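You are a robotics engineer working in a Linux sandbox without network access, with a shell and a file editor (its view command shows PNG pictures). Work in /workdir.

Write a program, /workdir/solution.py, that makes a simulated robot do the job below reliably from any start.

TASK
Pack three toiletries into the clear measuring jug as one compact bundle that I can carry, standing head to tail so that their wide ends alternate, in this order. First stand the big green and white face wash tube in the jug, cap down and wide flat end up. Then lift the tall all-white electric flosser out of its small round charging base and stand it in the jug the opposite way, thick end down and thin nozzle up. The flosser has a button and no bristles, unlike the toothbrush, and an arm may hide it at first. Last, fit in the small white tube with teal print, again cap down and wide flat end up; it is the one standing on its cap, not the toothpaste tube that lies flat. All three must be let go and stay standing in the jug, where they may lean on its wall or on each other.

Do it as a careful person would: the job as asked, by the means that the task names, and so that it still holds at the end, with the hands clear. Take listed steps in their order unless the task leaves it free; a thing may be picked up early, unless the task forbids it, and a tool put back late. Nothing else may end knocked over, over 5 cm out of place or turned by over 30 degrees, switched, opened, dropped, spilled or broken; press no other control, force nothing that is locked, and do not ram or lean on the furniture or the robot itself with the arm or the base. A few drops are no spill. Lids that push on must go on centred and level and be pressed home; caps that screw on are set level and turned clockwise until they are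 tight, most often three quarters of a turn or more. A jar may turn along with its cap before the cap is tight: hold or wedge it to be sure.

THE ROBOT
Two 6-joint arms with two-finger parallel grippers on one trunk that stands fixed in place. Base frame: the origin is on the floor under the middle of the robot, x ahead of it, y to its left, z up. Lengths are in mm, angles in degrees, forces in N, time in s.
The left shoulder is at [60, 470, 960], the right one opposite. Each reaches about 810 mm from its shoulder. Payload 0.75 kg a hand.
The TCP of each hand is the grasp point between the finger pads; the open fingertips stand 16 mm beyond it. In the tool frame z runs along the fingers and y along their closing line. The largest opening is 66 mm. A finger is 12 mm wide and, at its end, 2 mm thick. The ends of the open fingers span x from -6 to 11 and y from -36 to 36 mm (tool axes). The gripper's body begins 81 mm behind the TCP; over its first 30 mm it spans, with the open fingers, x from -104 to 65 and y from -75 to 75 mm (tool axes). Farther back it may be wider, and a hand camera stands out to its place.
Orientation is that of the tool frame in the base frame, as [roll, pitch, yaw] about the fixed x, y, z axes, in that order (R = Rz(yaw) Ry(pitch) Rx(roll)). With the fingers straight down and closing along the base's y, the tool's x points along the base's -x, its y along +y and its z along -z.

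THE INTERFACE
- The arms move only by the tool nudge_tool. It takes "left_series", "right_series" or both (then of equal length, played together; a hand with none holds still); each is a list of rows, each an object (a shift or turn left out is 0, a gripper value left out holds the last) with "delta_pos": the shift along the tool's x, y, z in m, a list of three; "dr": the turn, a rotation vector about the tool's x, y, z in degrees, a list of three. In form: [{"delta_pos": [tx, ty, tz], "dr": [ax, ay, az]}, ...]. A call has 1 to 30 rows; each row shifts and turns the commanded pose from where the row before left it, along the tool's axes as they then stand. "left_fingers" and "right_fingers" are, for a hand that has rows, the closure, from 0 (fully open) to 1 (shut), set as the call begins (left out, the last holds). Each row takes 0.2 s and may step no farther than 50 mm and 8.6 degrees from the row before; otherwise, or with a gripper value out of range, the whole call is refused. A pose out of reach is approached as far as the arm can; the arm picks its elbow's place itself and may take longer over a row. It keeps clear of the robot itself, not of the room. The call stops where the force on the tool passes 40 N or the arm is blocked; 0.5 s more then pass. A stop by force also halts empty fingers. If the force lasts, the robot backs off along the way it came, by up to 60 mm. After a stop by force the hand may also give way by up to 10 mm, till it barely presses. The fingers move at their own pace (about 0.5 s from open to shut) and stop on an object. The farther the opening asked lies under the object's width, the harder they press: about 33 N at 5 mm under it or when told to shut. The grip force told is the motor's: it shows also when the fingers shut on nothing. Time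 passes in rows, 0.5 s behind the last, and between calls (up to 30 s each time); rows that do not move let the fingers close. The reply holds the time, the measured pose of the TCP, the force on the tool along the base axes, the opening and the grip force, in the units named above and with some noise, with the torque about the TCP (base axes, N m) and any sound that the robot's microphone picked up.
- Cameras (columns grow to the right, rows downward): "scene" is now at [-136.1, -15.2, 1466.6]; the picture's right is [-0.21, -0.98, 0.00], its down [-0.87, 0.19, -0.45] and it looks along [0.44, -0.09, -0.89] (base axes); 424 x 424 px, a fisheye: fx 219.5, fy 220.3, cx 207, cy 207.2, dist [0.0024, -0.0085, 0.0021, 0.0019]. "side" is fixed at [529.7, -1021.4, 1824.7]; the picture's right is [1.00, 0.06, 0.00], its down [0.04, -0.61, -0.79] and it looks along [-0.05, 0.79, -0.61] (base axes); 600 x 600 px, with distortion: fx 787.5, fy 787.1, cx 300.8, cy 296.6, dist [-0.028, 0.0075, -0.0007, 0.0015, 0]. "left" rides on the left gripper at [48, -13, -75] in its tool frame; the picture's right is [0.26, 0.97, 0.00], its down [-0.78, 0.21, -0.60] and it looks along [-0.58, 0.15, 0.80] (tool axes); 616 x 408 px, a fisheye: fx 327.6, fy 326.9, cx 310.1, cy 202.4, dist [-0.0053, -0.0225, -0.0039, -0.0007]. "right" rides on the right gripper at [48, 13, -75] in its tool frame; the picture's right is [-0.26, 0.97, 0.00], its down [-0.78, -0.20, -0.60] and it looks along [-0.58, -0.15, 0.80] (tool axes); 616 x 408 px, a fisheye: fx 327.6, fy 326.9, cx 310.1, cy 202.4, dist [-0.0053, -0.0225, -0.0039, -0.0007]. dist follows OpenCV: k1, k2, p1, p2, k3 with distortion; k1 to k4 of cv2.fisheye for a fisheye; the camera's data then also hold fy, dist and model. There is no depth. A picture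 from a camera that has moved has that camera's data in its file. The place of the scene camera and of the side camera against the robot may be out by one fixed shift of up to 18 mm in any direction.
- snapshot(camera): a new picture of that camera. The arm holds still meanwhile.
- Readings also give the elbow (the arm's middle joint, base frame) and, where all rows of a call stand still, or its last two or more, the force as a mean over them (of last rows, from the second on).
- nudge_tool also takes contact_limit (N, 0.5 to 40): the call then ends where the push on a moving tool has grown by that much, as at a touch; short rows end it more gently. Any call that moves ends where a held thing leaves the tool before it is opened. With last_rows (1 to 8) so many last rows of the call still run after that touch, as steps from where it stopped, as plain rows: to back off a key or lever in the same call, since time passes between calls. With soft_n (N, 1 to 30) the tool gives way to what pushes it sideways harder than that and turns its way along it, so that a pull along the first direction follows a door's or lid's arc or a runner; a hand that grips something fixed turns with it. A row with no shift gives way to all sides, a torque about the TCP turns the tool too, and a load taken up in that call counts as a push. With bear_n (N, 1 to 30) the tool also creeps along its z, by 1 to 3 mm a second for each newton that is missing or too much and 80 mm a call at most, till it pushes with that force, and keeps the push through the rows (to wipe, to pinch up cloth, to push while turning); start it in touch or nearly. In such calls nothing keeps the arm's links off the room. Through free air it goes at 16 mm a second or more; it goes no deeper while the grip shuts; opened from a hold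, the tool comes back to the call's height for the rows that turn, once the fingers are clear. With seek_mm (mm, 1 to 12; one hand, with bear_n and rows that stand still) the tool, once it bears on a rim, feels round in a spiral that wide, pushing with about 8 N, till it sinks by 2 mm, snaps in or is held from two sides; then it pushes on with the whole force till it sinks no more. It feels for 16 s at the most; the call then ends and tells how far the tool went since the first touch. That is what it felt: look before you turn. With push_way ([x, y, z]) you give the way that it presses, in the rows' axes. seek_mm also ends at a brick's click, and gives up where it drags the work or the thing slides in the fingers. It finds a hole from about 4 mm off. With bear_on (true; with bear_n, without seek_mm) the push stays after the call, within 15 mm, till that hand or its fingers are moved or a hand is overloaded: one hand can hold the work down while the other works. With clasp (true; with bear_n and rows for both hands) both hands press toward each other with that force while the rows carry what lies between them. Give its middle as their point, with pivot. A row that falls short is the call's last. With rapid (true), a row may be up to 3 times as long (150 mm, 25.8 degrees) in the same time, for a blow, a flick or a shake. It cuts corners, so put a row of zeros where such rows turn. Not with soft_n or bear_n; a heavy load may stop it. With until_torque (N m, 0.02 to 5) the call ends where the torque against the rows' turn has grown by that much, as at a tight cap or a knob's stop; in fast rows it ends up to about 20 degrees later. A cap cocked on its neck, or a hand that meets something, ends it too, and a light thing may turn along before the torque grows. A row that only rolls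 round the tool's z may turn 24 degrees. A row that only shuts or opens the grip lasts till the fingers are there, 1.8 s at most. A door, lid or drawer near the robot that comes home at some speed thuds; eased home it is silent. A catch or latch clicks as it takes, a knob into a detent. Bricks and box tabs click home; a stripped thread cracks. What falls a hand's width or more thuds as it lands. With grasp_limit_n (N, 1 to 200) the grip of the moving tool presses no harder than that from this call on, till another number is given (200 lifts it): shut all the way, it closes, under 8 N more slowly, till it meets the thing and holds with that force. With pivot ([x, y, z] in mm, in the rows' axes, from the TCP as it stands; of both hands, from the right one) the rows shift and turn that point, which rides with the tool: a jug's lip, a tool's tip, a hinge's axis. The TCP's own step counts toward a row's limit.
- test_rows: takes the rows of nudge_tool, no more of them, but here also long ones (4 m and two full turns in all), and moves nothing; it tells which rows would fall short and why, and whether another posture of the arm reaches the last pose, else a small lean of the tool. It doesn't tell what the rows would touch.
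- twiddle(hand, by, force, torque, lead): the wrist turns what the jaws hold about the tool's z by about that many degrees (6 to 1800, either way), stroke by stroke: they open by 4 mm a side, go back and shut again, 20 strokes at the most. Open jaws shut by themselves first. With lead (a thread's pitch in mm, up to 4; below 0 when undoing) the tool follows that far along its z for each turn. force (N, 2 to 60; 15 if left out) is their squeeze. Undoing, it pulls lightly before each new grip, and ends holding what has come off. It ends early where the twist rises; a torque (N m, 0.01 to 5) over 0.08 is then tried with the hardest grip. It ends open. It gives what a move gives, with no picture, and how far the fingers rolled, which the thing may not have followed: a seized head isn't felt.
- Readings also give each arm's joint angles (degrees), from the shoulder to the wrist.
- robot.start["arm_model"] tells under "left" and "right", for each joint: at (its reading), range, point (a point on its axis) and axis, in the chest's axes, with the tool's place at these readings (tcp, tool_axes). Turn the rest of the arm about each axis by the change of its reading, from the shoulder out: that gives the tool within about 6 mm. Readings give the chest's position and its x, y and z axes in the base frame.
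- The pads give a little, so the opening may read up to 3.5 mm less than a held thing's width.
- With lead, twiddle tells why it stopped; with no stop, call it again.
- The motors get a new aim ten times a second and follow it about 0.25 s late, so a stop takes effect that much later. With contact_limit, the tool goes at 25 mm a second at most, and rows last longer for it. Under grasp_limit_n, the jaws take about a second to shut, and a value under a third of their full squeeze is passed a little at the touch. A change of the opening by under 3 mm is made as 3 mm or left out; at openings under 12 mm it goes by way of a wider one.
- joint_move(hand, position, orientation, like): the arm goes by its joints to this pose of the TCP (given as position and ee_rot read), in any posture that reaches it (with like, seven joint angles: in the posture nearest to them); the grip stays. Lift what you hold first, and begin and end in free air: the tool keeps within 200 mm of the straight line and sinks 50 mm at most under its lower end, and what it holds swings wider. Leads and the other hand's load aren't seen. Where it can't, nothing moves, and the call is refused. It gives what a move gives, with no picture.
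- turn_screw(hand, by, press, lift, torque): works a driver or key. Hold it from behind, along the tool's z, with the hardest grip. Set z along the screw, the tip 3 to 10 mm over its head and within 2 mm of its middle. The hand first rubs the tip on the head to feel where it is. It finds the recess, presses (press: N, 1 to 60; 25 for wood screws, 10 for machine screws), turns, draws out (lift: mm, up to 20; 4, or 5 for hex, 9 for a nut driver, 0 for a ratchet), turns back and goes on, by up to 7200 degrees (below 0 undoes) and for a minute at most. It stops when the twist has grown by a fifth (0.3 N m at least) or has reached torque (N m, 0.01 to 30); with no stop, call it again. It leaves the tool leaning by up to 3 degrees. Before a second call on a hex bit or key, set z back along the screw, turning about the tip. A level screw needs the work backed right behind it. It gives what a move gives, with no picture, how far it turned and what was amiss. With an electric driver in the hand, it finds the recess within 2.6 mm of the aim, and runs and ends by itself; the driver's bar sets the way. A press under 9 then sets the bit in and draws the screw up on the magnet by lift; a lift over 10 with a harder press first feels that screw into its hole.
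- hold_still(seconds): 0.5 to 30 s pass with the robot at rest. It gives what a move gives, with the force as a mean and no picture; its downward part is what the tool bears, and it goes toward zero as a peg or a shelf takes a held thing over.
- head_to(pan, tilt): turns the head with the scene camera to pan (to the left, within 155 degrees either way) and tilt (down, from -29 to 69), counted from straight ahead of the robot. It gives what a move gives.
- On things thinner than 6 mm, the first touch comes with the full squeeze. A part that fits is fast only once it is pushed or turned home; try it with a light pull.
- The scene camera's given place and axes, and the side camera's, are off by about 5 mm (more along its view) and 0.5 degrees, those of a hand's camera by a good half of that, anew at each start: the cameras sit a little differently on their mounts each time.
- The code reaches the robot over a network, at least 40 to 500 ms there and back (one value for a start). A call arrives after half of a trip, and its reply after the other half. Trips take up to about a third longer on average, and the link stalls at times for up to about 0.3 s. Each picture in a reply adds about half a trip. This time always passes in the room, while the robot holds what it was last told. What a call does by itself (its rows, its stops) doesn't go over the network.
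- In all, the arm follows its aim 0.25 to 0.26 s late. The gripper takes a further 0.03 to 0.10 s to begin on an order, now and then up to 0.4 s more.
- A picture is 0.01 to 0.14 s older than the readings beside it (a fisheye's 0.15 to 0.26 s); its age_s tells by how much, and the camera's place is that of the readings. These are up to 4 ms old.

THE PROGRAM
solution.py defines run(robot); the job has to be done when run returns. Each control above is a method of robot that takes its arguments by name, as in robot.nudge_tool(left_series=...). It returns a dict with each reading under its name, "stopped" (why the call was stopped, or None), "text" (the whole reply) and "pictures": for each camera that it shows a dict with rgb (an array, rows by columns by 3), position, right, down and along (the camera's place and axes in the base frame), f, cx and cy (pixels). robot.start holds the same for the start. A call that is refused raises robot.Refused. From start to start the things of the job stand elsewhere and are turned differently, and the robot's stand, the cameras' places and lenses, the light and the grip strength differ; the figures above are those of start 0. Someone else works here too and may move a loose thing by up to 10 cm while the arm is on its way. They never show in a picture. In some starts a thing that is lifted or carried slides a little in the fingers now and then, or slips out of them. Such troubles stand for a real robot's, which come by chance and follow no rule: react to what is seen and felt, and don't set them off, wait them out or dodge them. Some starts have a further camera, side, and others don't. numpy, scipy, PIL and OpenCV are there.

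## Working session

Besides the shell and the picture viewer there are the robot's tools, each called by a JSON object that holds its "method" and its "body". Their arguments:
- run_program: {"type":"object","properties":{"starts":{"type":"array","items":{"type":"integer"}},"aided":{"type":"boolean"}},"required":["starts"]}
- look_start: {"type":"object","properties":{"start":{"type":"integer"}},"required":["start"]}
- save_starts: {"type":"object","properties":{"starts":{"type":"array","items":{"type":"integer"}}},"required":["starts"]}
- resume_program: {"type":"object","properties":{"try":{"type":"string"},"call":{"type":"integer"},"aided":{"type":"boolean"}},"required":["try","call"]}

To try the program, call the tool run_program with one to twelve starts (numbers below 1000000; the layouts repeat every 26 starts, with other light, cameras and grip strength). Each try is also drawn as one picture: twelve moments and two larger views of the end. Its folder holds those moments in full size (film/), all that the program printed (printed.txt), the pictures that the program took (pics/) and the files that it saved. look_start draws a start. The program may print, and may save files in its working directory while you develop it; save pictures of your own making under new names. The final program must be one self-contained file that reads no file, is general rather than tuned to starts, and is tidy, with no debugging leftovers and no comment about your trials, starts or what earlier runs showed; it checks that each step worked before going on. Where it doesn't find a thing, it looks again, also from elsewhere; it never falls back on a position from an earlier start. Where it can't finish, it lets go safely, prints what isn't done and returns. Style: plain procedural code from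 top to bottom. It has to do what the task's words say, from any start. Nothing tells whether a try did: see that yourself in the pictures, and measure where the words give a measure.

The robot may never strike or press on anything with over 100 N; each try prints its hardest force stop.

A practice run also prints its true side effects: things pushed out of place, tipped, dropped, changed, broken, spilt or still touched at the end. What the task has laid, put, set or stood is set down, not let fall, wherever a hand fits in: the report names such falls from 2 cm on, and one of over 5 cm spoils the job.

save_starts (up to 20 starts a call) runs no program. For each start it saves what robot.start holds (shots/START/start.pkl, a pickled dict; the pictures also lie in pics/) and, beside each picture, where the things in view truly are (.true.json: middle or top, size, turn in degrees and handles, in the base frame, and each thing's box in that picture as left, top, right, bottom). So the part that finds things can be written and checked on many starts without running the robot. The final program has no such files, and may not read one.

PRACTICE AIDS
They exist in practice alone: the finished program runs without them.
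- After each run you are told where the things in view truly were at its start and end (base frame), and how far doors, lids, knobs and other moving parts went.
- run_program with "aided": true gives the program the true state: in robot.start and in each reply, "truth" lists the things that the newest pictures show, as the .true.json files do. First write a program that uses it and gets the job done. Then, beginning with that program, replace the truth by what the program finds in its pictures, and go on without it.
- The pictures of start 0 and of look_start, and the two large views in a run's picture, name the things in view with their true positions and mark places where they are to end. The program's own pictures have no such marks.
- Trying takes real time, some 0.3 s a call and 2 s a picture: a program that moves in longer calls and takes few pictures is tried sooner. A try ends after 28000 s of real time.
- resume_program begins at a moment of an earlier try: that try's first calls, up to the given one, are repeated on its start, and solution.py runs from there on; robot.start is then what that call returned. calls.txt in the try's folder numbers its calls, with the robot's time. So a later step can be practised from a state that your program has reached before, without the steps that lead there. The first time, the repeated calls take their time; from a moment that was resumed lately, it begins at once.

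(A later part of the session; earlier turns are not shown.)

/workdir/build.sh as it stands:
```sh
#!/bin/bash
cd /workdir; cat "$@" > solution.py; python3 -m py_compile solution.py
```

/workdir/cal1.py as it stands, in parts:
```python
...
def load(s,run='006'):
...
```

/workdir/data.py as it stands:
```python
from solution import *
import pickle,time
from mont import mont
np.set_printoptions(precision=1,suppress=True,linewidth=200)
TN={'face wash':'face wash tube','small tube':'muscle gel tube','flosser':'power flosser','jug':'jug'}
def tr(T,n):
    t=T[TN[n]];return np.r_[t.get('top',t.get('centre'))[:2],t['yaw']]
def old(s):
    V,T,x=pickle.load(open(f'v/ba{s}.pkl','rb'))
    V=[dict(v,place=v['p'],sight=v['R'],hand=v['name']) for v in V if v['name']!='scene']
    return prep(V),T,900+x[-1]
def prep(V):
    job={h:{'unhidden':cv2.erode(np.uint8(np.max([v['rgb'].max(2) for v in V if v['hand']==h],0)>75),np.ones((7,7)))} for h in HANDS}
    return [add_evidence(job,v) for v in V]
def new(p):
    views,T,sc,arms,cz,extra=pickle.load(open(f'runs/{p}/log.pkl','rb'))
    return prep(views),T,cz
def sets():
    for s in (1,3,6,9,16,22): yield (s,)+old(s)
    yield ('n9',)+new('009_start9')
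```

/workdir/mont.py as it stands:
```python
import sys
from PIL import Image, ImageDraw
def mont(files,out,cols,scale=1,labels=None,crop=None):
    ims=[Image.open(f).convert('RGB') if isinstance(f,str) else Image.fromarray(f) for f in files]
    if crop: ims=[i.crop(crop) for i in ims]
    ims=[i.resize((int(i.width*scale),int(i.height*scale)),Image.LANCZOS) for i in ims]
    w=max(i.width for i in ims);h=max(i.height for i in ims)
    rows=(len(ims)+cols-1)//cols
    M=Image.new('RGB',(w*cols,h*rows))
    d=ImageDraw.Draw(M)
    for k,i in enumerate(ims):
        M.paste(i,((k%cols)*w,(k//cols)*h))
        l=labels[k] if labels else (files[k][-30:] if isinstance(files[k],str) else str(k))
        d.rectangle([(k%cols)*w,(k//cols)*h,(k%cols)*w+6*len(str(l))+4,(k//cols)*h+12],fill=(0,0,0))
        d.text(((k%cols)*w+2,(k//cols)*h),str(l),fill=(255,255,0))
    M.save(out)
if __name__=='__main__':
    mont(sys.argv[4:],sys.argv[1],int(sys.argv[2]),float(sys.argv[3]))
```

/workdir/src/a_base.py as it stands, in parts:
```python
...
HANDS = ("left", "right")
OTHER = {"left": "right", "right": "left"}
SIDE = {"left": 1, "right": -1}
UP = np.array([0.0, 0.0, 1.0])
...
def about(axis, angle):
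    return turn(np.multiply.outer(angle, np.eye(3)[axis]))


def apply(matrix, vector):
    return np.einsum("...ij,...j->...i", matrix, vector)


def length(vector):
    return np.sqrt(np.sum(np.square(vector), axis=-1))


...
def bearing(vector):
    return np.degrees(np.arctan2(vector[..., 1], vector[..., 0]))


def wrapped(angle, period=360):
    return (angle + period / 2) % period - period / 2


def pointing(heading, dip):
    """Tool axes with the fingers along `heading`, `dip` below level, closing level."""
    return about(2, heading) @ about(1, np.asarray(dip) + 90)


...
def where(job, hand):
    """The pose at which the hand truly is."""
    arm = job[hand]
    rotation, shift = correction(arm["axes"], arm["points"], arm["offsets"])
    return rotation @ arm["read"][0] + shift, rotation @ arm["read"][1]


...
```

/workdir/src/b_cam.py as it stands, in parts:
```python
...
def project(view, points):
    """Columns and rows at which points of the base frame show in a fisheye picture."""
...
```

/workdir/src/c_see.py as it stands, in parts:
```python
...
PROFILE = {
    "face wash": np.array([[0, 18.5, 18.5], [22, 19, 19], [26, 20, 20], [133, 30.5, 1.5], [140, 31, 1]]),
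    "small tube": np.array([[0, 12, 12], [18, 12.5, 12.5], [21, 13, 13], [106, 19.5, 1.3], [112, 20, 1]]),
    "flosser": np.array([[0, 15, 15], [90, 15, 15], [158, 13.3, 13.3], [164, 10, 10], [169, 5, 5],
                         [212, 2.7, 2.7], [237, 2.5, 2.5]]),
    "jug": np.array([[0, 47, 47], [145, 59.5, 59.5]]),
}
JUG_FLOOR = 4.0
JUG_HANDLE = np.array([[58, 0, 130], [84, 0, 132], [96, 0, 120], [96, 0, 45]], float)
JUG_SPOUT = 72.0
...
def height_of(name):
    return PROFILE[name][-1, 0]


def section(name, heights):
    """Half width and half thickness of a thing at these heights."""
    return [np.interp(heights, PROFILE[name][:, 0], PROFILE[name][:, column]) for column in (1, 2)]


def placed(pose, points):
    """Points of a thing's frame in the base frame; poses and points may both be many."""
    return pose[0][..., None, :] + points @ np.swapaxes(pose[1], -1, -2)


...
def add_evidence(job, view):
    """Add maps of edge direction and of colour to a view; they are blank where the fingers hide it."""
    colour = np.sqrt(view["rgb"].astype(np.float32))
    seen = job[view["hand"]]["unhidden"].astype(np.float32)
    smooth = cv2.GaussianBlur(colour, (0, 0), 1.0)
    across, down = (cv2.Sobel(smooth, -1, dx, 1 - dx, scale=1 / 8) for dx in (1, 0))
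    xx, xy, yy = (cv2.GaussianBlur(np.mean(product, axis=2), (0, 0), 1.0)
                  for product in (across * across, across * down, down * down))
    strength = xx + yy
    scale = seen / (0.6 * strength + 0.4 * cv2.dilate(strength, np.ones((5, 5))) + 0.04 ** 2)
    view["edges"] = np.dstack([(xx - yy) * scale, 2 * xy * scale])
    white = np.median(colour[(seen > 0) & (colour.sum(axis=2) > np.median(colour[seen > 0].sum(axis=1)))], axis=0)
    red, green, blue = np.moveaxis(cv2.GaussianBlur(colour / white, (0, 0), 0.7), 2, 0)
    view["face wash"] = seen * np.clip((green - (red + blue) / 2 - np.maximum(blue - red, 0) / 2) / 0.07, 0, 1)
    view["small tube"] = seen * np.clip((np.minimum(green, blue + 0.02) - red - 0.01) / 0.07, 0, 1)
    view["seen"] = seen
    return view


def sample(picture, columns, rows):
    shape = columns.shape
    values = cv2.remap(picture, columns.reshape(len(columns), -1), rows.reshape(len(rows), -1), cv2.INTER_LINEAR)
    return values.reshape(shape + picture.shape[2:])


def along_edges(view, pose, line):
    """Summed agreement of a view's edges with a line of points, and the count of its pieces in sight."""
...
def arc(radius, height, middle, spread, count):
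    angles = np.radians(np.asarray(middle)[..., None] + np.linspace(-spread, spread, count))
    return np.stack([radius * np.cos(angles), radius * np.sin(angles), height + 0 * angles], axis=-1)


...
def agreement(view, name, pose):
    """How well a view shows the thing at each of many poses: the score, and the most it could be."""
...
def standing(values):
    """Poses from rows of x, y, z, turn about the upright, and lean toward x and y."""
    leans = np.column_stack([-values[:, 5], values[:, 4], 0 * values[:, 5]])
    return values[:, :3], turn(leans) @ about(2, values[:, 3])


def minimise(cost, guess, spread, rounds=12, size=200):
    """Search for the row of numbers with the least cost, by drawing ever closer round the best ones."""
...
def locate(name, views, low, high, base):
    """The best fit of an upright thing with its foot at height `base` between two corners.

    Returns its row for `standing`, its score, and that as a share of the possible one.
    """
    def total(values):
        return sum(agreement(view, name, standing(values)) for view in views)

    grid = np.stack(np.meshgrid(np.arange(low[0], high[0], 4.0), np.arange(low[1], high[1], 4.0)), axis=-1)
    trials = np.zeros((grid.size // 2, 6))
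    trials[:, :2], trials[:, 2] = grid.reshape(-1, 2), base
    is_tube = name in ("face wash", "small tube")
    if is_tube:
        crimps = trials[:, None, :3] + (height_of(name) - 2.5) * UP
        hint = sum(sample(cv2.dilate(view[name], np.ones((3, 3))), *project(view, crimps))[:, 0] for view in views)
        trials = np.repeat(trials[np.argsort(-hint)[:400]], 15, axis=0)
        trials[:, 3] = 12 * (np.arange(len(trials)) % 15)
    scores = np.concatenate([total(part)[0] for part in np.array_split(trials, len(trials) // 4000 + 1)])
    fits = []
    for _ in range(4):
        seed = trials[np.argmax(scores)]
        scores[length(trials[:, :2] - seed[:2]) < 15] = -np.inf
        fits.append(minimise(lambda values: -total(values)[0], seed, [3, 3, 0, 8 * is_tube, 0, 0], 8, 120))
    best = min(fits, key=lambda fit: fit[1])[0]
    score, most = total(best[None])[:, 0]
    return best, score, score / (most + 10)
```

View /workdir/v/a.png

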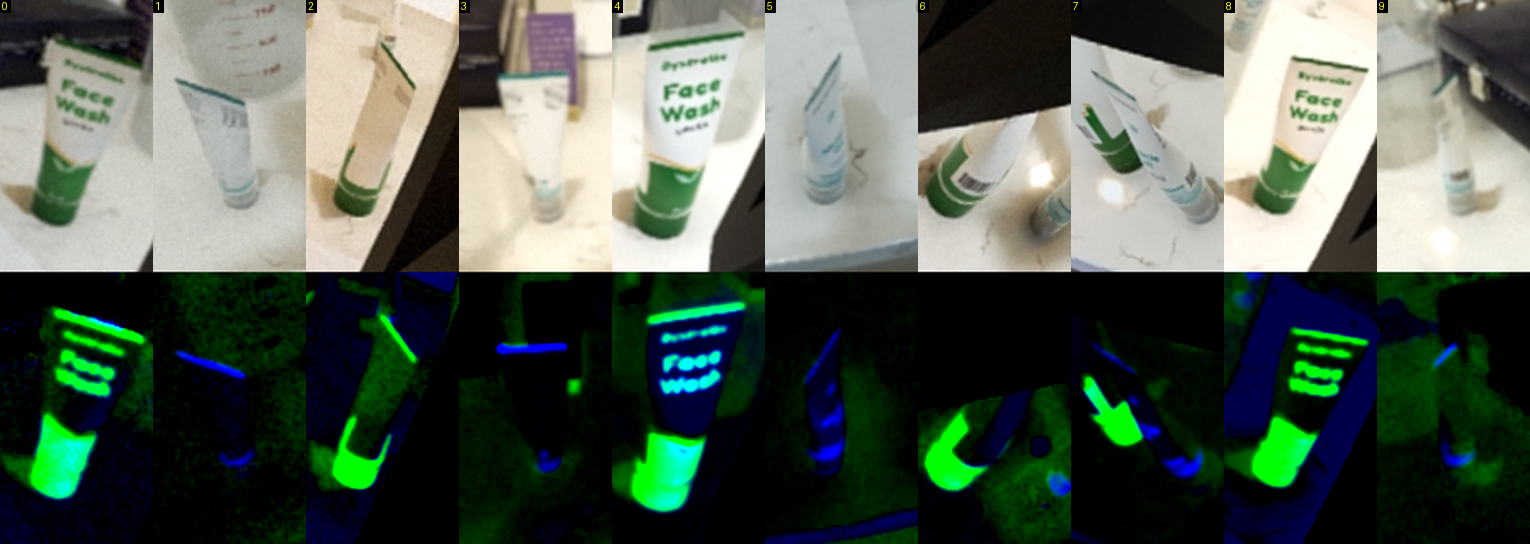

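```bash
cd /workdir; python3 - <<'E'
s=open('src/c_see.py').read()
a=s.index('    view["face wash"] =');b=s.index('    view["seen"]')
s=s[:a]+'''    view["face wash"] = seen * np.clip(np.minimum(green - red + 0.01, green - blue - 0.01) / 0.06, 0, 1)
    teal = np.minimum(green - red, blue - red - 0.6 * np.maximum(green - blue, 0))
    view["small tube"] = seen * np.clip((teal - 0.005) / 0.06, 0, 1)
'''+s[b:]
s=s.replace('''        crimps = trials[:, None, :3] + (height_of(name) - 2.5) * UP
        hint = sum(sample(cv2.dilate(view[name], np.ones((3, 3))), *project(view, crimps))[:, 0] for view in views)
''','''        marks = trials[:, None, :3] + np.outer([20, height_of(name) - 2.5], UP)
        hint = sum(sample(view[name + " marks"], *project(view, marks)).sum(axis=1) for view in views)
''')
s=s.replace('''    view["seen"] = seen
''','''    for name in TUBES:
        patches = cv2.morphologyEx(view[name], cv2.MORPH_TOPHAT, np.ones((61, 61)))
        view[name + " marks"] = cv2.dilate(patches, np.ones((5, 5)))
    view["seen"] = seen
''')
s=s.replace('is_tube = name in ("face wash", "small tube")','is_tube = name in TUBES').replace('JUG_FLOOR = 4.0','TUBES = ("face wash", "small tube")\nJUG_FLOOR = 4.0')
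open('src/c_see.py','w').write(s)
E
./build.sh src/a_base.py src/b_cam.py src/c_see.py
cat > t3.py <<'E'
from data import *
F={}
for s,V,T,cz in sets():
    o=f'{s} ';t0=time.time()
    for n in TN:
        if n=='flosser': b,sc,sh=locate(n,V,(600,150),(820,600),cz+17)
        else: b,sc,sh=locate(n,V,(220,-450),(600,300),cz)
        t=tr(T,n);o+=f'| {n[:4]} {b[:2]-t[:2]} '+(f'{wrapped(b[3]-t[2],180):.0f} ' if ' ' in n else '')+f'{sc:.0f} {sh:.2f} '
        if n=='jug': b[3]=t[2]
        F.setdefault(n,[]).append((V,b))
    print(o,round(time.time()-t0,1))
def scan(n,mk,A,B):
    S=np.zeros((len(A),len(B)))
    for V,b in F[n]:
        P=standing(b[None])
        for v in V:
            tw=bearing(apply(np.swapaxes(P[1],-1,-2),v['place']-P[0]))
            for i,a in enumerate(A):
                for j,c in enumerate(B): S[i,j]+=sum(along_edges(v,P,l)[0,0] for l in mk(a,c,tw))
    i,j=np.unravel_index(S.argmax(),S.shape);return A[i],B[j],S[:,j].round(),S[i].round()
side=lambda r,z,tw:[np.stack([arc(r,zz,tw+sg*90,0,1)[:,0] for zz in (z-5,z+5)],1) for sg in (1,-1)]
print('rim',scan('jug',lambda r,z,tw:[arc(r,z,0,130,25)],np.arange(55,63),np.arange(141,149)))
print('foot',scan('jug',lambda r,z,tw:[arc(r,z,tw,80,13)],np.arange(42,52),np.arange(-4,5)))
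print('floor',scan('jug',lambda r,z,tw:[arc(r,z,tw+180,70,13)],np.arange(41,51),np.arange(0,9)))
for z in (15,40,70,100,130): print('jug side',scan('jug',side,np.arange(44,64),[z])[:2])
for n in TUBES:
    print(n,scan(n,lambda r,z,tw:[arc(r,z,tw,70,7)],np.arange(9,23),np.arange(-3,4))[:2],[scan(n,side,np.arange(9,24,.5),[z])[0] for z in (8,16,28)])
print('flosser',[scan('flosser',side,np.arange(1,18,.5),[z])[0] for z in (20,60,100,140,152,176,190,210)])
E
python3 t3.py
```

```text
1 | face [-2.3  0.4] -1 293 0.71 | smal [-1.3  3.2] 1 76 0.51 | flos [-3.3  2.5] 164 0.59 | jug [-0.2  3.2] 207 0.50  5.2
3 | face [-7.1 -6.6] -1 222 0.63 | smal [-4.8  6.1] 1 99 0.50 | flos [ -2.8 -15. ] 163 0.60 | jug [-11.4  -6.3] 138 0.41  5.1
6 | face [3.9 3.8] 0 105 0.62 | smal [ 1.8 -3.5] 0 130 0.50 | flos [-3.1 13.2] 176 0.59 | jug [ 2.4 -3. ] 117 0.40  5.0
9 | face [-3.1  7.4] 1 236 0.67 | smal [5.9 6.4] 1 108 0.58 | flos [-10.1  17.1] 180 0.60 | jug [-0.  9.] 169 0.49  5.1
16 | face [-3.  -3.9] -3 79 0.56 | smal [-2.9 -3.5] -1 94 0.51 | flos [ 0.7 -8.2] 178 0.59 | jug [-2.1 -5.3] 146 0.47  5.2
22 | face [-3.2  0.9] -1 188 0.75 | smal [0.9 4.6] 2 146 0.47 | flos [-7.5  6.8] 174 0.64 | jug [-0.9  3.4] 193 0.47  5.0
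n9 | face [-3.9  7.9] 2 341 0.75 | smal [4.4 7.3] 2 199 0.58 | flos [-13.5  17.2] 119 0.57 | jug [-1.  10.3] 344 0.54  5.4
rim (np.int64(60), np.int64(145), array([217., 250., 283., 306., 317., 317., 306., 280.]), array([170., 220., 267., 301., 317., 308., 272., 216.]))
foot (np.int64(48), np.int64(1), array([141., 183., 228., 269., 299., 317., 320., 312., 295., 271.]), array([230., 257., 281., 300., 313., 320., 318., 309., 291.]))
floor (np.int64(47), np.int64(4), array([ 70.,  83.,  97., 113., 128., 139., 145., 144., 135., 118.]), array([ 96., 113., 129., 140., 145., 144., 136., 121., 102.]))
jug side (np.int64(48), 15)
jug side (np.int64(50), 40)
jug side (np.int64(53), 70)
jug side (np.int64(55), 100)
jug side (np.int64(58), 130)
face wash (np.int64(21), np.int64(2)) [np.float64(19.0), np.float64(17.5), np.float64(18.5)]
small tube (np.int64(15), np.int64(2)) [np.float64(11.5), np.float64(11.5), np.float64(12.5)]
flosser [np.float64(16.0), np.float64(15.5), np.float64(15.5), np.float64(14.0), np.float64(14.0), np.float64(5.0), np.float64(4.0), np.float64(3.0)]
```

```bash
cd /workdir
python3 - <<'E'
s=open('src/c_see.py').read()
s=s.replace('[[0, 18.5, 18.5], [22, 19, 19], [26, 20, 20]','[[0, 18.5, 18.5], [22, 18.5, 18.5], [26, 19.5, 19.5]')
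s=s.replace('[18, 12.5, 12.5], [21, 13, 13]','[18, 12, 12], [21, 13, 13]')
s=s.replace('[[0, 15, 15], [90, 15, 15], [158, 13.3, 13.3]','[[0, 15.5, 15.5], [90, 15.2, 15.2], [158, 13.5, 13.5]').replace('[212, 2.7, 2.7]','[212, 3, 3]')
s=s.replace('[145, 59.5, 59.5]','[145, 59.7, 59.7]')
s+='''
def handle_bearing(views, jug):
    """The bearing of the jug's handle, from the edges of the handle and of the spout opposite it."""
    trials = np.tile(jug, (90, 1))
    trials[:, 3] = np.arange(90) * 4
    top = height_of("jug")
    lines = [np.linspace([-50, side * 33, top], [-JUG_SPOUT, 0, top], 6) for side in (1, -1)]
    for side, (out, up) in itertools.product((-7, 7), ((101, 137), (93, 129))):
        lines += [np.linspace([62, side, up], [out - 12, side, up], 4),
                  np.linspace([out, side, up - 14], [out - 4, side, 45], 9)]
    weights = [2, 2] + [0.5] * 8
    score = sum(weight * along_edges(view, standing(trials), line)[0]
                for view in views for weight, line in zip(weights, lines))
    return trials[np.argmax(score), 3]

'''
open('src/c_see.py','w').write(s)
E
cat > src/d_plan.py <<'E'

# ---------------------------------------------------------------- clearance

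# A stance is the row x, y, z, heading, dip of a hand whose fingers close level.
# A grip is the triple: the thing's name, the height on it of the grasp point, the hand's dip at the grasp.
UPPER_ARM, FOREARM, WRIST_TO_TIP = 306.0, 300.0, 200.0
FINGER = np.array([[12, -1, 11, 4], [0, -7, 13, 8], [-13, -13, 16, 13], [-26, -18, 20, 18],
                   [-40, -24, 25, 22], [-58, -31, 26, 25]], float)
BODY = np.array([[x, y, -97, 20] for x in (-20, 11) for y in (-57, -28, 0, 28, 57)]
                + [[-80, 0, -105, 30], [-52, 0, -107, 22], [43, 0, -95, 22], [0, 0, -140, 38], [0, 0, -195, 38]], float)


def pose_of(stance):
    return stance[..., :3], pointing(stance[..., 3], stance[..., 4])


def stance_of(pose):
    heading = wrapped(bearing(pose[1][:, 1]) - 90)
    ahead, _, up = about(2, -heading) @ pose[1][:, 2]
    return np.r_[pose[0], heading, np.degrees(np.arctan2(-up, ahead))]


def backed(stance, distance, lift=0.0):
    """The stance drawn back along the fingers, and lifted."""
    moved = np.array(stance, float)
    moved[..., :3] += lift * UP - distance * pose_of(moved)[1][..., 2]
    return moved


def held_pose(stance, grip):
    axes = about(2, stance[..., 3]) @ about(1, stance[..., 4] - grip[2])
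    return stance[..., :3] - grip[1] * axes[..., 2], axes


def hand_balls(opening):
    """Balls (x, y, z, radius) in the tool's axes that make up the hand."""
    balls = []
    for (z, low, high, thickness), side in itertools.product(FINGER, (1, -1)):
        radius = 6 + max(-z, 0) / 10
        balls += [[x, side * (opening / 2 + thickness - radius), z, radius] for x in {low + radius, high - radius}]
    return np.r_[balls, BODY]


def thing_balls(name):
    """Balls in a thing's frame that make it up. Only those round its foot stand out to its surface."""
    heights = np.arange(16, height_of(name), 17.0)
    balls = [np.r_[point, 3] for point in arc(PROFILE[name][0, 1] - 3, 3, 0, 157.5, 8)]
    for z, wide, thick in zip(heights, *section(name, heights)):
        radius = max(thick, 6) - 2
        reach = max(wide - 2 - radius, 0)
        balls += [[x, 0, z, radius] for x in ({-reach, 0, reach} if reach > 4 else {0})]
    return np.array(balls)


def gap_to(name, pose, points):
    """Distances from points to a thing. Deep in the jug, where a touch does no harm, its wall counts less."""
    x, y, z = np.moveaxis((points - pose[0][..., None, :]) @ pose[1], -1, 0)
    wide, thick = section(name, z)
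    above = z - height_of(name)
    if name != "jug":
        beside = np.hypot(np.maximum(np.abs(x) - wide + thick, 0), y) - thick
        return np.hypot(np.maximum(beside, 0), np.maximum(above, 0)) + np.minimum(np.maximum(beside, above), 0)
    outward = np.hypot(x, y) - wide
    wall = np.hypot(outward + 0.8, np.maximum(above, 0)) - 0.8 + (outward < 0) * np.clip(-above / 8 - 2, 0, 7)
    handle = length(np.stack([x - np.clip(x, 66, 93), y, z - np.clip(z, 45, 128)], axis=-1)) - 9
    spout = length(np.stack([x + JUG_SPOUT - 7, y, above + 7], axis=-1)) - 7
    return np.minimum(wall, np.minimum(handle, spout))


def shortfall(gap, wanted):
    """A cost for gaps under the wanted one, over the stances of a way (last axis)."""
    lack = np.maximum(1 - gap / wanted, 0) ** 2
    return lack.max(axis=-1) + lack.mean(axis=-1)


def strain(job, hand, stances):
    """A cost for ways that come near the end of the arm's reach, or straighten or fold its wrist."""
    position, axes = pose_of(stances)
    wrist = position - WRIST_TO_TIP * axes[..., 2] - job[hand]["points"][1]
    span = length(wrist)
    bend = np.arccos(np.clip((span ** 2 + FOREARM ** 2 - UPPER_ARM ** 2) / (2 * span * FOREARM), -1, 1))
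    slope = np.degrees(np.arcsin(wrist[..., 2] / span) - bend)
    forearm = pointing(bearing(wrist), -slope)[..., 2]
    pitch = np.degrees(np.arccos(np.clip(np.sum(forearm * axes[..., 2], axis=-1), -1, 1)))
    twist = np.abs(wrapped(stances[..., 3] - bearing(wrist)))
    return (shortfall(602 - span, 8) + 0.05 * shortfall(602 - span, 40) + shortfall(span - 230, 40)
            + 0.5 * shortfall(pitch - 5, 15) + shortfall(124 - pitch, 8) + shortfall(150 - twist, 30))


def risk(job, hand, stances, opening, things, margin, grip=None, floor=45.0):
    """A cost for each way (stances along the last axis but one) that passes closer than `margin` to anything."""
    balls = hand_balls(opening)
    parts = [(placed(pose_of(stances), balls[:, :3]), balls[:, 3], 45.0)]
    if grip:
        balls = thing_balls(grip[0])
        parts.append((placed(held_pose(stances, grip), balls[:, :3]), balls[:, 3], floor))
    other = where(job, OTHER[hand])
    cost = strain(job, hand, stances)
    for points, radii, lowest in parts:
        x, z = points[..., 0], points[..., 2] - job["counter"]
        crowd = np.minimum(np.maximum(job["crowded from"] - x, z - 140), job["crowded from"] + 60 - x)
        gaps = [z - lowest, crowd, length(points - other[0] + 90 * other[1][:, 2]) - 120]
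        gaps += [gap_to(name, pose, points) for name, pose in things.items() if not grip or name != grip[0]]
        cost = cost + sum(shortfall(np.min(gap - radii, axis=-1), margin) for gap in gaps)
    return cost


def line_of(start, end, count):
    """`count` stances from `start` to `end`, both included; there may be many of each."""
    return np.moveaxis(np.linspace(start, end, count), 0, -2)


# ---------------------------------------------------------------- planning

# A plan for one thing is the row: its spot in the jug (x, y), the hand's heading there, its dip,
# the thing's lean as it enters, the shift (x, y) of its foot as it enters, the height of the foot
# over the jug's floor at the release, the hand's heading at the grasp.
ORDER = ("face wash", "flosser", "small tube")
GRASP_HEIGHT = {"face wash": 124.0, "flosser": 172.0, "small tube": 98.0}
HELD_OPENING = {"face wash": 11.0, "flosser": 9.0, "small tube": 9.0}
GRASP_OPENING, RELEASE_BY, RETREAT = 44.0, 9.0, 60.0
FLOSSER_HEADING, FLOSSER_DIP = -15.0, 20.0
PLAN_SPREAD = np.array([4, 4, 20, 8, 7, 7, 7, 4, 8.0])


def grasp_stance(job, name, heading, dip):
    foot, axes = job["things"][name]
    heading, dip = np.broadcast_arrays(heading, dip)
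    position = np.broadcast_to(foot + GRASP_HEIGHT[name] * axes[:, 2], heading.shape + (3,))
    return np.concatenate([position, heading[..., None], dip[..., None]], axis=-1)


def way_in(job, grip, plans):
    """The stances, from over the jug down to the release, that put a held thing on its spot."""
    name, height, dip = grip
    heading, lean, drop = plans[:, 2], np.abs(plans[:, 4]), np.abs(plans[:, 7])
    over = height_of("jug") + 16 + PROFILE[name][0, 1] * np.sin(np.radians(lean))
    start = np.column_stack([plans[:, :2] + plans[:, 5:7], over, heading, dip - lean])
    end = np.column_stack([plans[:, :2], JUG_FLOOR + drop, heading, dip + 0 * lean])
    stances = line_of(start, end, 9)
    stances[..., :3] += job["things"]["jug"][0]
    stances[..., :3] += height * held_pose(stances, (name, height, np.asarray(dip)[..., None]))[1][..., 2]
    return stances


def plan_cost(job, name, hand, plans, things, grip=None):
    """A cost for each plan to put a thing in among `things`; it covers the grasp unless a grip is given."""
    cost, others = 0.0, {key: pose for key, pose in things.items() if key != name}
    if grip is None:
        grip = name, GRASP_HEIGHT[name], plans[:, 3]
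        if name in TUBES:
            grasp = grasp_stance(job, name, plans[:, 8], plans[:, 3])
            stances = np.stack([backed(grasp, 60), backed(grasp, 30), grasp, backed(grasp, 0, 25)], axis=1)
            skew = wrapped(plans[:, 8] - bearing(job["things"][name][1][:, 0]), 180)
            cost = risk(job, hand, stances, GRASP_OPENING, others, 18) + (skew / 30) ** 2 + (skew / 25) ** 8
            cost += ((plans[:, 3] - 60) / 90) ** 2 + ((plans[:, 3] - 55) / 35) ** 8
    stances = way_in(job, grip, plans)
    grip = name, grip[1], np.asarray(grip[2])[..., None]
    leaving = np.stack([backed(stances[:, -1], distance) for distance in (0, RETREAT / 2, RETREAT)], axis=1)
    cost += risk(job, hand, stances, HELD_OPENING[name], others, 15, grip, -100)
    cost += 0.5 * risk(job, hand, leaving, HELD_OPENING[name] + RELEASE_BY, others, 12)
    return cost + (plans[:, 4] / 60) ** 2 + (plans[:, 4] / 40) ** 8 + np.abs(plans[:, 7]) / 40 + (plans[:, 7] / 16) ** 8


def joint_cost(job, hands, plans, counted, grip=None):
    """The cost of the plans (one row or many for each thing) for the things `counted`."""
    things, cost = dict(job["things"]), 0.0
    count = max(len(plan) for plan in plans.values())
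    for name, plan in plans.items():
        plan = np.broadcast_to(plan, (count, len(PLAN_SPREAD)))
        if name in counted:
            cost = cost + plan_cost(job, name, hands[name], plan, things, grip if grip and grip[0] == name else None)
        foot = things["jug"][0] + np.column_stack([plan[:, :2], np.full(count, JUG_FLOOR)])
        things[name] = foot[:, None], about(2, plan[:, None, 2])
    return cost


def improved(job, hands, plans, name, spread, counted, grip=None, effort=(7, 64)):
    """The plans with the one for `name` made better, and the cost of those `counted`."""
    if name == "flosser":
        spread = spread * (np.arange(len(spread)) != 3)
    plan, cost = minimise(lambda trials: joint_cost(job, hands, {**plans, name: trials}, counted, grip),
                          plans[name], spread, *effort)
    return {**plans, name: plan[None]}, cost


def first_plan(job, name, hand):
    """The cost and the plan with which a hand would put a thing alone in the middle of the jug."""
    heading = bearing(job["things"]["jug"][0] - job[hand]["points"][1])
    foot, axes = job["things"][name]
    outward = bearing(foot - job[hand]["points"][1])
    grasp = outward + wrapped(bearing(axes[:, 0]) - outward, 180)
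    dip = FLOSSER_DIP if name == "flosser" else 60
    found = []
    for flip in (0, 180 * np.sign(outward - grasp)):
        plans = {name: np.array([[0, 0, heading, dip, 5, 0, 0, 0, grasp + flip]])}
        plans, cost = improved(job, {name: hand}, plans, name, PLAN_SPREAD * (np.arange(9) > 1), [name])
        found.append((cost, hand, plans[name]))
    return min(found, key=lambda option: option[0])


def polished(job, hands, plans, rounds, grip=None):
    names = list(plans)
    for repeat in range(rounds):
        for name in reversed(names):
            plans, cost = improved(job, hands, plans, name, PLAN_SPREAD / (1 + repeat), names[names.index(name):],
                                   grip, (9, 80))
    return cost, plans


def plan_packing(job, names):
    """Choose a hand and a plan for each of the things still to be packed, so that all get room."""
    hands, alone = {}, {}
    for name in names:
        options = HANDS
        if name == "flosser":
            options = [min(HANDS, key=lambda hand: length(job["things"][name][0] - job[hand]["points"][1]))]
        _, hands[name], alone[name] = min((first_plan(job, name, hand) for hand in options), key=lambda o: o[0])
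    ring = {"face wash": (20, 0), "flosser": (24, 135), "small tube": (25, 240)}
    found = []
    for start, way in itertools.product(range(0, 360, 40), (1, -1)):
        plans, total = {name: alone[name].copy() for name in names}, 0.0
        for name in names:
            radius, angle = ring[name]
            plans[name][0, :2] = radius * about(2, start + way * angle)[:2, 0]
        for name in names:
            plans, cost = improved(job, hands, plans, name, PLAN_SPREAD * np.where(np.arange(9) < 2, 0.3, 1), [name])
            total += cost
        found.append((total, plans))
    found = [polished(job, hands, plans, 2) for _, plans in sorted(found, key=lambda option: option[0])[:3]]
    cost, plans = min(found, key=lambda option: option[0])
    return hands, plans, cost

E
./build.sh src/a_base.py src/b_cam.py src/c_see.py src/d_plan.py
cat > lay.py <<'E'
from data import *
import json,glob
def layout(s):
    T={}
    for f in glob.glob(f'shots/{s}/pics/*.true.json'):
        for t in json.load(open(f))['things']: T.setdefault(t['name'],t)
    job={'counter':900.,'things':{}}
    for h in HANDS:
        job[h]={'offsets':np.zeros(12),'axes':np.zeros((6,3)),'points':np.tile([60.,470*SIDE[h],960],(6,1)),'read':(np.array([200.,600*SIDE[h],1250]),pointing(0,65))}
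    for n in TN:
        if TN[n] not in T: t=[778,316,0]
        else: t=tr(T,n)
        job['things'][n]=np.array([t[0],t[1],917. if n=='flosser' else 900.]),about(2,t[2])
    job['crowded from']=max(470,max(job['things'][n][0][0] for n in TUBES+('jug',)))+70
    return job
def gaps(job,hands,plans):
    things=dict(job['things']);o=''
    for n,p in plans.items():
        g=(n,GRASP_HEIGHT[n],p[0,3]);st=way_in(job,g,p)[0];st=np.concatenate([line_of(a,b,4) for a,b in zip(st,st[1:])])
        hb=hand_balls(HELD_OPENING[n]);tb=thing_balls(n)
        G=lambda P,b:min((gap_to(k,v,placed(P,b[:,:3]))-b[:,3]).min() for k,v in things.items() if k!=n)
        w=length(st[:,:3]-200*pose_of(st)[1][...,2]-job[hands[n]]['points'][1]).max()
        o+=f"|{hands[n][0]} dip{p[0,3]:3.0f} ln{abs(p[0,4]):3.0f} dr{abs(p[0,7]):3.0f} H{G(pose_of(st),hb):3.0f} T{G(held_pose(st,g),tb):3.0f} w{w:4.0f}"
        things[n]=held_pose(st[-1],g)
    return o
if __name__=='__main__':
  import sys
  for s in map(int,sys.argv[1:]):
    job=layout(s);t0=time.time();h,p,c=plan_packing(job,ORDER)
    print(f'{s:2d} {c:5.2f}',gaps(job,h,p),round(time.time()-t0),flush=True)
E
cat > t5.py <<'E'
from data import *
for s,V,T,cz in sets():
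    b,sc,sh=locate('jug',V,tr(T,'jug')[:2]-30,tr(T,'jug')[:2]+30,cz)
    print(s,wrapped(handle_bearing(V,b)-tr(T,'jug')[2]),[round(wrapped(handle_bearing([v],b)-tr(T,'jug')[2])) for v in V if agreement(v,'jug',standing(b[None]))[1,0]>35])
E
export OMP_NUM_THREADS=1; python3 t5.py & python3 lay.py 0 10 23; wait
```

```text
1 0.0 [-4, -56, -156, 0, 72, -4]
3 2.0 [-2, 142, -54, -58]
6 -2.0 [2, 2, -6, 62, -10]
9 1.0 [85, -163, 1, -123]
16 1.0 [89, 1, -175, -3, -147]
22 -2.0 [-158, 122, -174, -170, -50, -162, -158]
n9 1.0 [1, 85, 1, -163, -7, -123, 121, -79, 117, -179, 5]
 0  3.41 |r dip 65 ln  2 dr 11 H 10 T 11 w 547|l dip 20 ln 12 dr  0 H 13 T -2 w 566|r dip 65 ln  4 dr 11 H  4 T 12 w 520 16
10  3.98 |r dip 64 ln  5 dr 10 H 12 T 10 w 592|l dip 20 ln 18 dr  0 H 20 T  4 w 584|r dip 63 ln  2 dr 11 H -3 T 11 w 542 16
23  5.12 |l dip 70 ln 15 dr  0 H 14 T 13 w 585|l dip 20 ln  1 dr  0 H 16 T  9 w 568|l dip 46 ln  7 dr 11 H -5 T  8 w 530 16
```

```bash
cd /workdir; cat > t6.py <<'E'
from lay import *
import solution as S,sys
def parts(job,hands,plans):
    things=dict(job['things'])
    for n,p in plans.items():
        g=(n,GRASP_HEIGHT[n],p[0,3]);st=way_in(job,g,p)[0]
        hb=hand_balls(HELD_OPENING[n]);tb=thing_balls(n)
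        G=lambda P,b:{k[:4]:round((gap_to(k,v,placed(P,b[:,:3]))-b[:,3]).min()) for k,v in things.items() if k!=n and length(v[0]-things['jug'][0])<70}
        print('  ',n[:4],p[0],'H',G(pose_of(st),hb),'T',G(held_pose(st,g),tb),round(joint_cost(job,hands,plans,[n])[0],2),round(strain(job,hands[n],st),2))
        things[n]=held_pose(st[-1],g)
for s in map(int,sys.argv[1:]):
    job=layout(s);h,p,c=plan_packing(job,ORDER);print(s,c);parts(job,h,p)
    x,c=minimise(lambda X:joint_cost(job,h,dict(zip(ORDER,np.split(X,3,1))),ORDER),np.concatenate([p[n][0] for n in ORDER]),np.tile(PLAN_SPREAD,3)*(np.arange(27)!=12),40,500)
    p=dict(zip(ORDER,np.split(x[None],3,1)));print(c);parts(job,h,p)
E
export OMP_NUM_THREADS=1; python3 t6.py 0 > /tmp/o1 & python3 t6.py 23; wait; cat /tmp/o1
```

```text
23 5.124615514530184
   face [-18.5 -11.9 -88.4  69.7  14.9   4.6  33.7   0.4  40.5] H {'jug': 14} T {'jug': 13} 0.15 0.02
   flos [ 25.7 -11.7 -87.8  20.    1.4   2.3  19.6   0.1 -78.2] H {'face': 32, 'jug': 16} T {'face': 11, 'jug': 9} 0.25 0.0
   smal [ 11.9  30.2 -75.1  45.9   7.4   5.6  -3.3  11.2 -68.4] H {'face': 15, 'flos': 18, 'jug': -5} T {'face': 20, 'flos': 12, 'jug': 8} 4.73 0.0
5.071157048157681
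   face [-18.8 -11.7 -90.5  69.3  14.1   3.5  31.9  -0.   40.7] H {'jug': 14} T {'jug': 13} 0.15 0.03
   flos [ 25.2 -12.  -89.4  20.   -1.1   2.2  22.2  -0.  -76. ] H {'face': 33, 'jug': 16} T {'face': 11, 'jug': 10} 0.23 0.0
   smal [ 12.2  30.6 -75.4  47.4   7.6   6.2  -4.9  10.7 -67.6] H {'face': 15, 'flos': 19, 'jug': -5} T {'face': 20, 'flos': 13, 'jug': 8} 4.69 0.0
0 3.412930084180915
   face [  8.5 -23.4  17.6  64.6  -1.8  -0.1   5.2 -11.5  15.9] H {'jug': 10} T {'jug': 11} 0.77 0.0
   flos [ 36.9  15.7 -29.4  20.   12.2 -48.2  16.1  -0.4 -23.5] H {'face': 20, 'jug': 13} T {'face': 12, 'jug': 1} 1.24 0.0
   smal [-10.5  28.8  64.2  65.2  -4.1 -11.2  -8.  -11.4 -55.7] H {'face': 4, 'flos': 9, 'jug': 8} T {'face': 25, 'flos': 22, 'jug': 12} 1.41 0.0
3.273915191361956
   face [  8.1 -24.   17.6  64.8  -5.6  -5.6   0.7 -11.4  16.5] H {'jug': 9} T {'jug': 11} 0.84 0.0
   flos [ 37.7  13.4 -71.5  20.    6.3 -50.   19.4   0.3 -35.6] H {'face': 15, 'jug': 20} T {'face': 11, 'jug': 1} 1.17 0.0
   smal [ -8.5  26.3  57.9  68.3  -4.3 -12.4 -10.9  -9.3 -58.3] H {'face': 5, 'flos': 10, 'jug': 9} T {'face': 22, 'flos': 21, 'jug': 14} 1.26 0.0
```

```bash
cd /workdir; python3 - <<'E'
from data import *
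am,L=pickle.load(open('runs/005_start19/log.pkl','rb'))
for r in L:
    t=[t for t in r['truth'] if t['name']=='muscle gel tube']
    if t and r['right_opening']<30:
        p=np.array(r['right_position']);R=Rotation.from_euler('xyz',r['right_ee_rot'],degrees=True).as_matrix()
        print(r['clock'],p,R.T@(t[0]['centre']-p),t[0]['tilt'],r['right_opening'],r['right_grip_force'],(r['stopped'] or '')[:40])
E
```

```text
18.6 [ 346.8  -56.8 1184.2] [12.8  0.5 45. ] 36 8.1 22.5 
21.9 [ 323.3 -315.1 1230.2] [16.9  1.7 47.2] 17 8.1 23.0 
24.9 [ 473.4  -91.4 1216.4] [16.9  1.  50.9] 34 6.9 22.8 
28.1 [ 388.9 -393.2 1215.6] [15.9  1.5 51.4] 11 6.9 22.8 
30.8 [ 286.4 -188.2 1210.5] [20.8  1.9 54.3] 9 6.3 22.9 
33.0 [ 397.3 -323.1 1241.4] [17.4  2.5 53.6] 15 6.3 21.9 
36.3 [ 308.7  -44.9 1230.1] [13.2  1.4 51.4] 33 6.3 23.1 
39.9 [ 322.4 -410.8 1240.5] [16.1  0.4 55.4] 5 6.3 22.9 
41.5 [ 339.  -448.3 1221.4] [15.9  0.5 55.2] 3 6.3 23.3 
45.0 [ 321.7 -134.4 1242.2] [13.9  0.4 55.1] 35 5.4 23.3 
49.8 [ 445.9 -420.3 1241.1] [20.1  1.8 58.2] 20 5.4 22.5 
51.5 [ 421.5 -359.5 1195.9] [22.2  0.8 59.3] 25 5.4 22.7 
56.1 [ 301.3 -136.3 1203.3] [16.6  2.6 56.5] 8 5.4 22.6 
60.8 [ 476.5 -327.9 1188.6] [22.1  0.3 58.6] 27 5.4 23.3 
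63.4 [ 425.  -384.6 1190.2] [18.7  1.9 58.4] 4 5.4 23.2 
66.0 [ 417.3 -201.3 1177.6] [17.3 -0.  56.2] 32 5.4 23.0 
67.8 [ 472.  -249.6 1192.1] [17.5 -1.1 58.8] 35 4.5 22.7 
70.2 [ 323.8 -253.4 1183.1] [19.9  2.2 63.9] 21 3.3 23.2 
72.4 [ 382.  -142.1 1209.7] [178.7  36.7 256.9] 93 0.0 17.6 stopped in row 6 (right hand): the held 
75.2 [ 348.7 -243.9 1165.6] [-131.    98.2  278.2] 97 0.0 17.3 
78.3 [ 427.9 -263.5 1184.4] [125.  137.3 307.2] 97 0.0 16.9 
80.5 [ 322.3 -121.4 1164.2] [108.9  16.2 242.9] 97 0.0 17.5 
83.5 [ 329.4 -393.7 1205.5] [-64.6 292.7 343.3] 97 0.0 17.6 
87.0 [ 303.6 -254.  1177.3] [ 46.8  16.  337.4] 97 0.0 18.3 
89.6 [ 367.3 -447.3 1225.6] [-149.9  285.4  395.2] 97 0.0 17.2 
92.8 [ 343.9 -156.  1180.8] [166.8 118.5 209. ] 97 0.0 17.3 
95.3 [ 324.7 -297.6 1203.4] [ 24.    4.  385.8] 97 0.0 17.6 
97.9 [ 476.7 -445.4 1163.5] [-205.8  286.9  338.9] 97 0.0 17.6 
100.5 [ 317.2 -314.8 1187.7] [-35.2 -22.7 384.7] 97 0.0 18.1 
104.0 [ 445.6 -168.  1173.3] [158.8 188.  182.8] 97 0.0 17.6 
106.6 [ 388.2 -180.2 1166. ] [-21.1  68.9 282.9] 97 0.0 17.5 
110.4 [ 390.5 -142.5 1183.2] [260.6  11.3 134.1] 97 0.0 17.3 
114.7 [ 361.2  -17.4 1197. ] [248.8  72.5 130.1] 97 0.0 17.3 
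117.3 [ 328.2 -222.8 1207.3] [ 58.8  70.1 333.9] 97 0.0 17.9 
119.6 [ 416.7 -363.1 1195.3] [-117.7  161.2  382.5] 97 0.0 17.8 
122.9 [ 335.2 -478.4 1171.5] [-57.3 422.5 269.3] 97 0.0 17.4 
125.7 [ 390.6 -466.1 1211.1] [241.3 457.4  22.4] 97 0.0 17.5 
128.6 [ 318.8 -217.4 1236.3] [165.7  78.3 321. ] 97 0.0 17.4 
131.4 [ 454.  -419.8 1229. ] [138.4 292.5 383.9] 97 0.0 17.5 
133.4 [ 341.1 -381.5 1201.2] [ -8.8 241.3 371.9] 97 0.0 17.4 
136.8 [ 293.2 -118.4 1189.2] [113.4 -52.5 266. ] 97 0.0 17.3 
138.9 [ 314.6 -260.2 1191. ] [-32.2  37.1 351. ] 97 0.0 17.4 
140.9 [ 315.6 -283.1 1197.7] [ 16.4  60.  368.4] 97 0.0 17.5 
142.8 [ 320.  -264.8 1193.1] [ 45.5  76.1 347.2] 97 0.0 17.5 
145.0 [ 356.3 -176.7 1197.8] [ 81.8  -1.3 305.5] 97 0.0 17.3 
```

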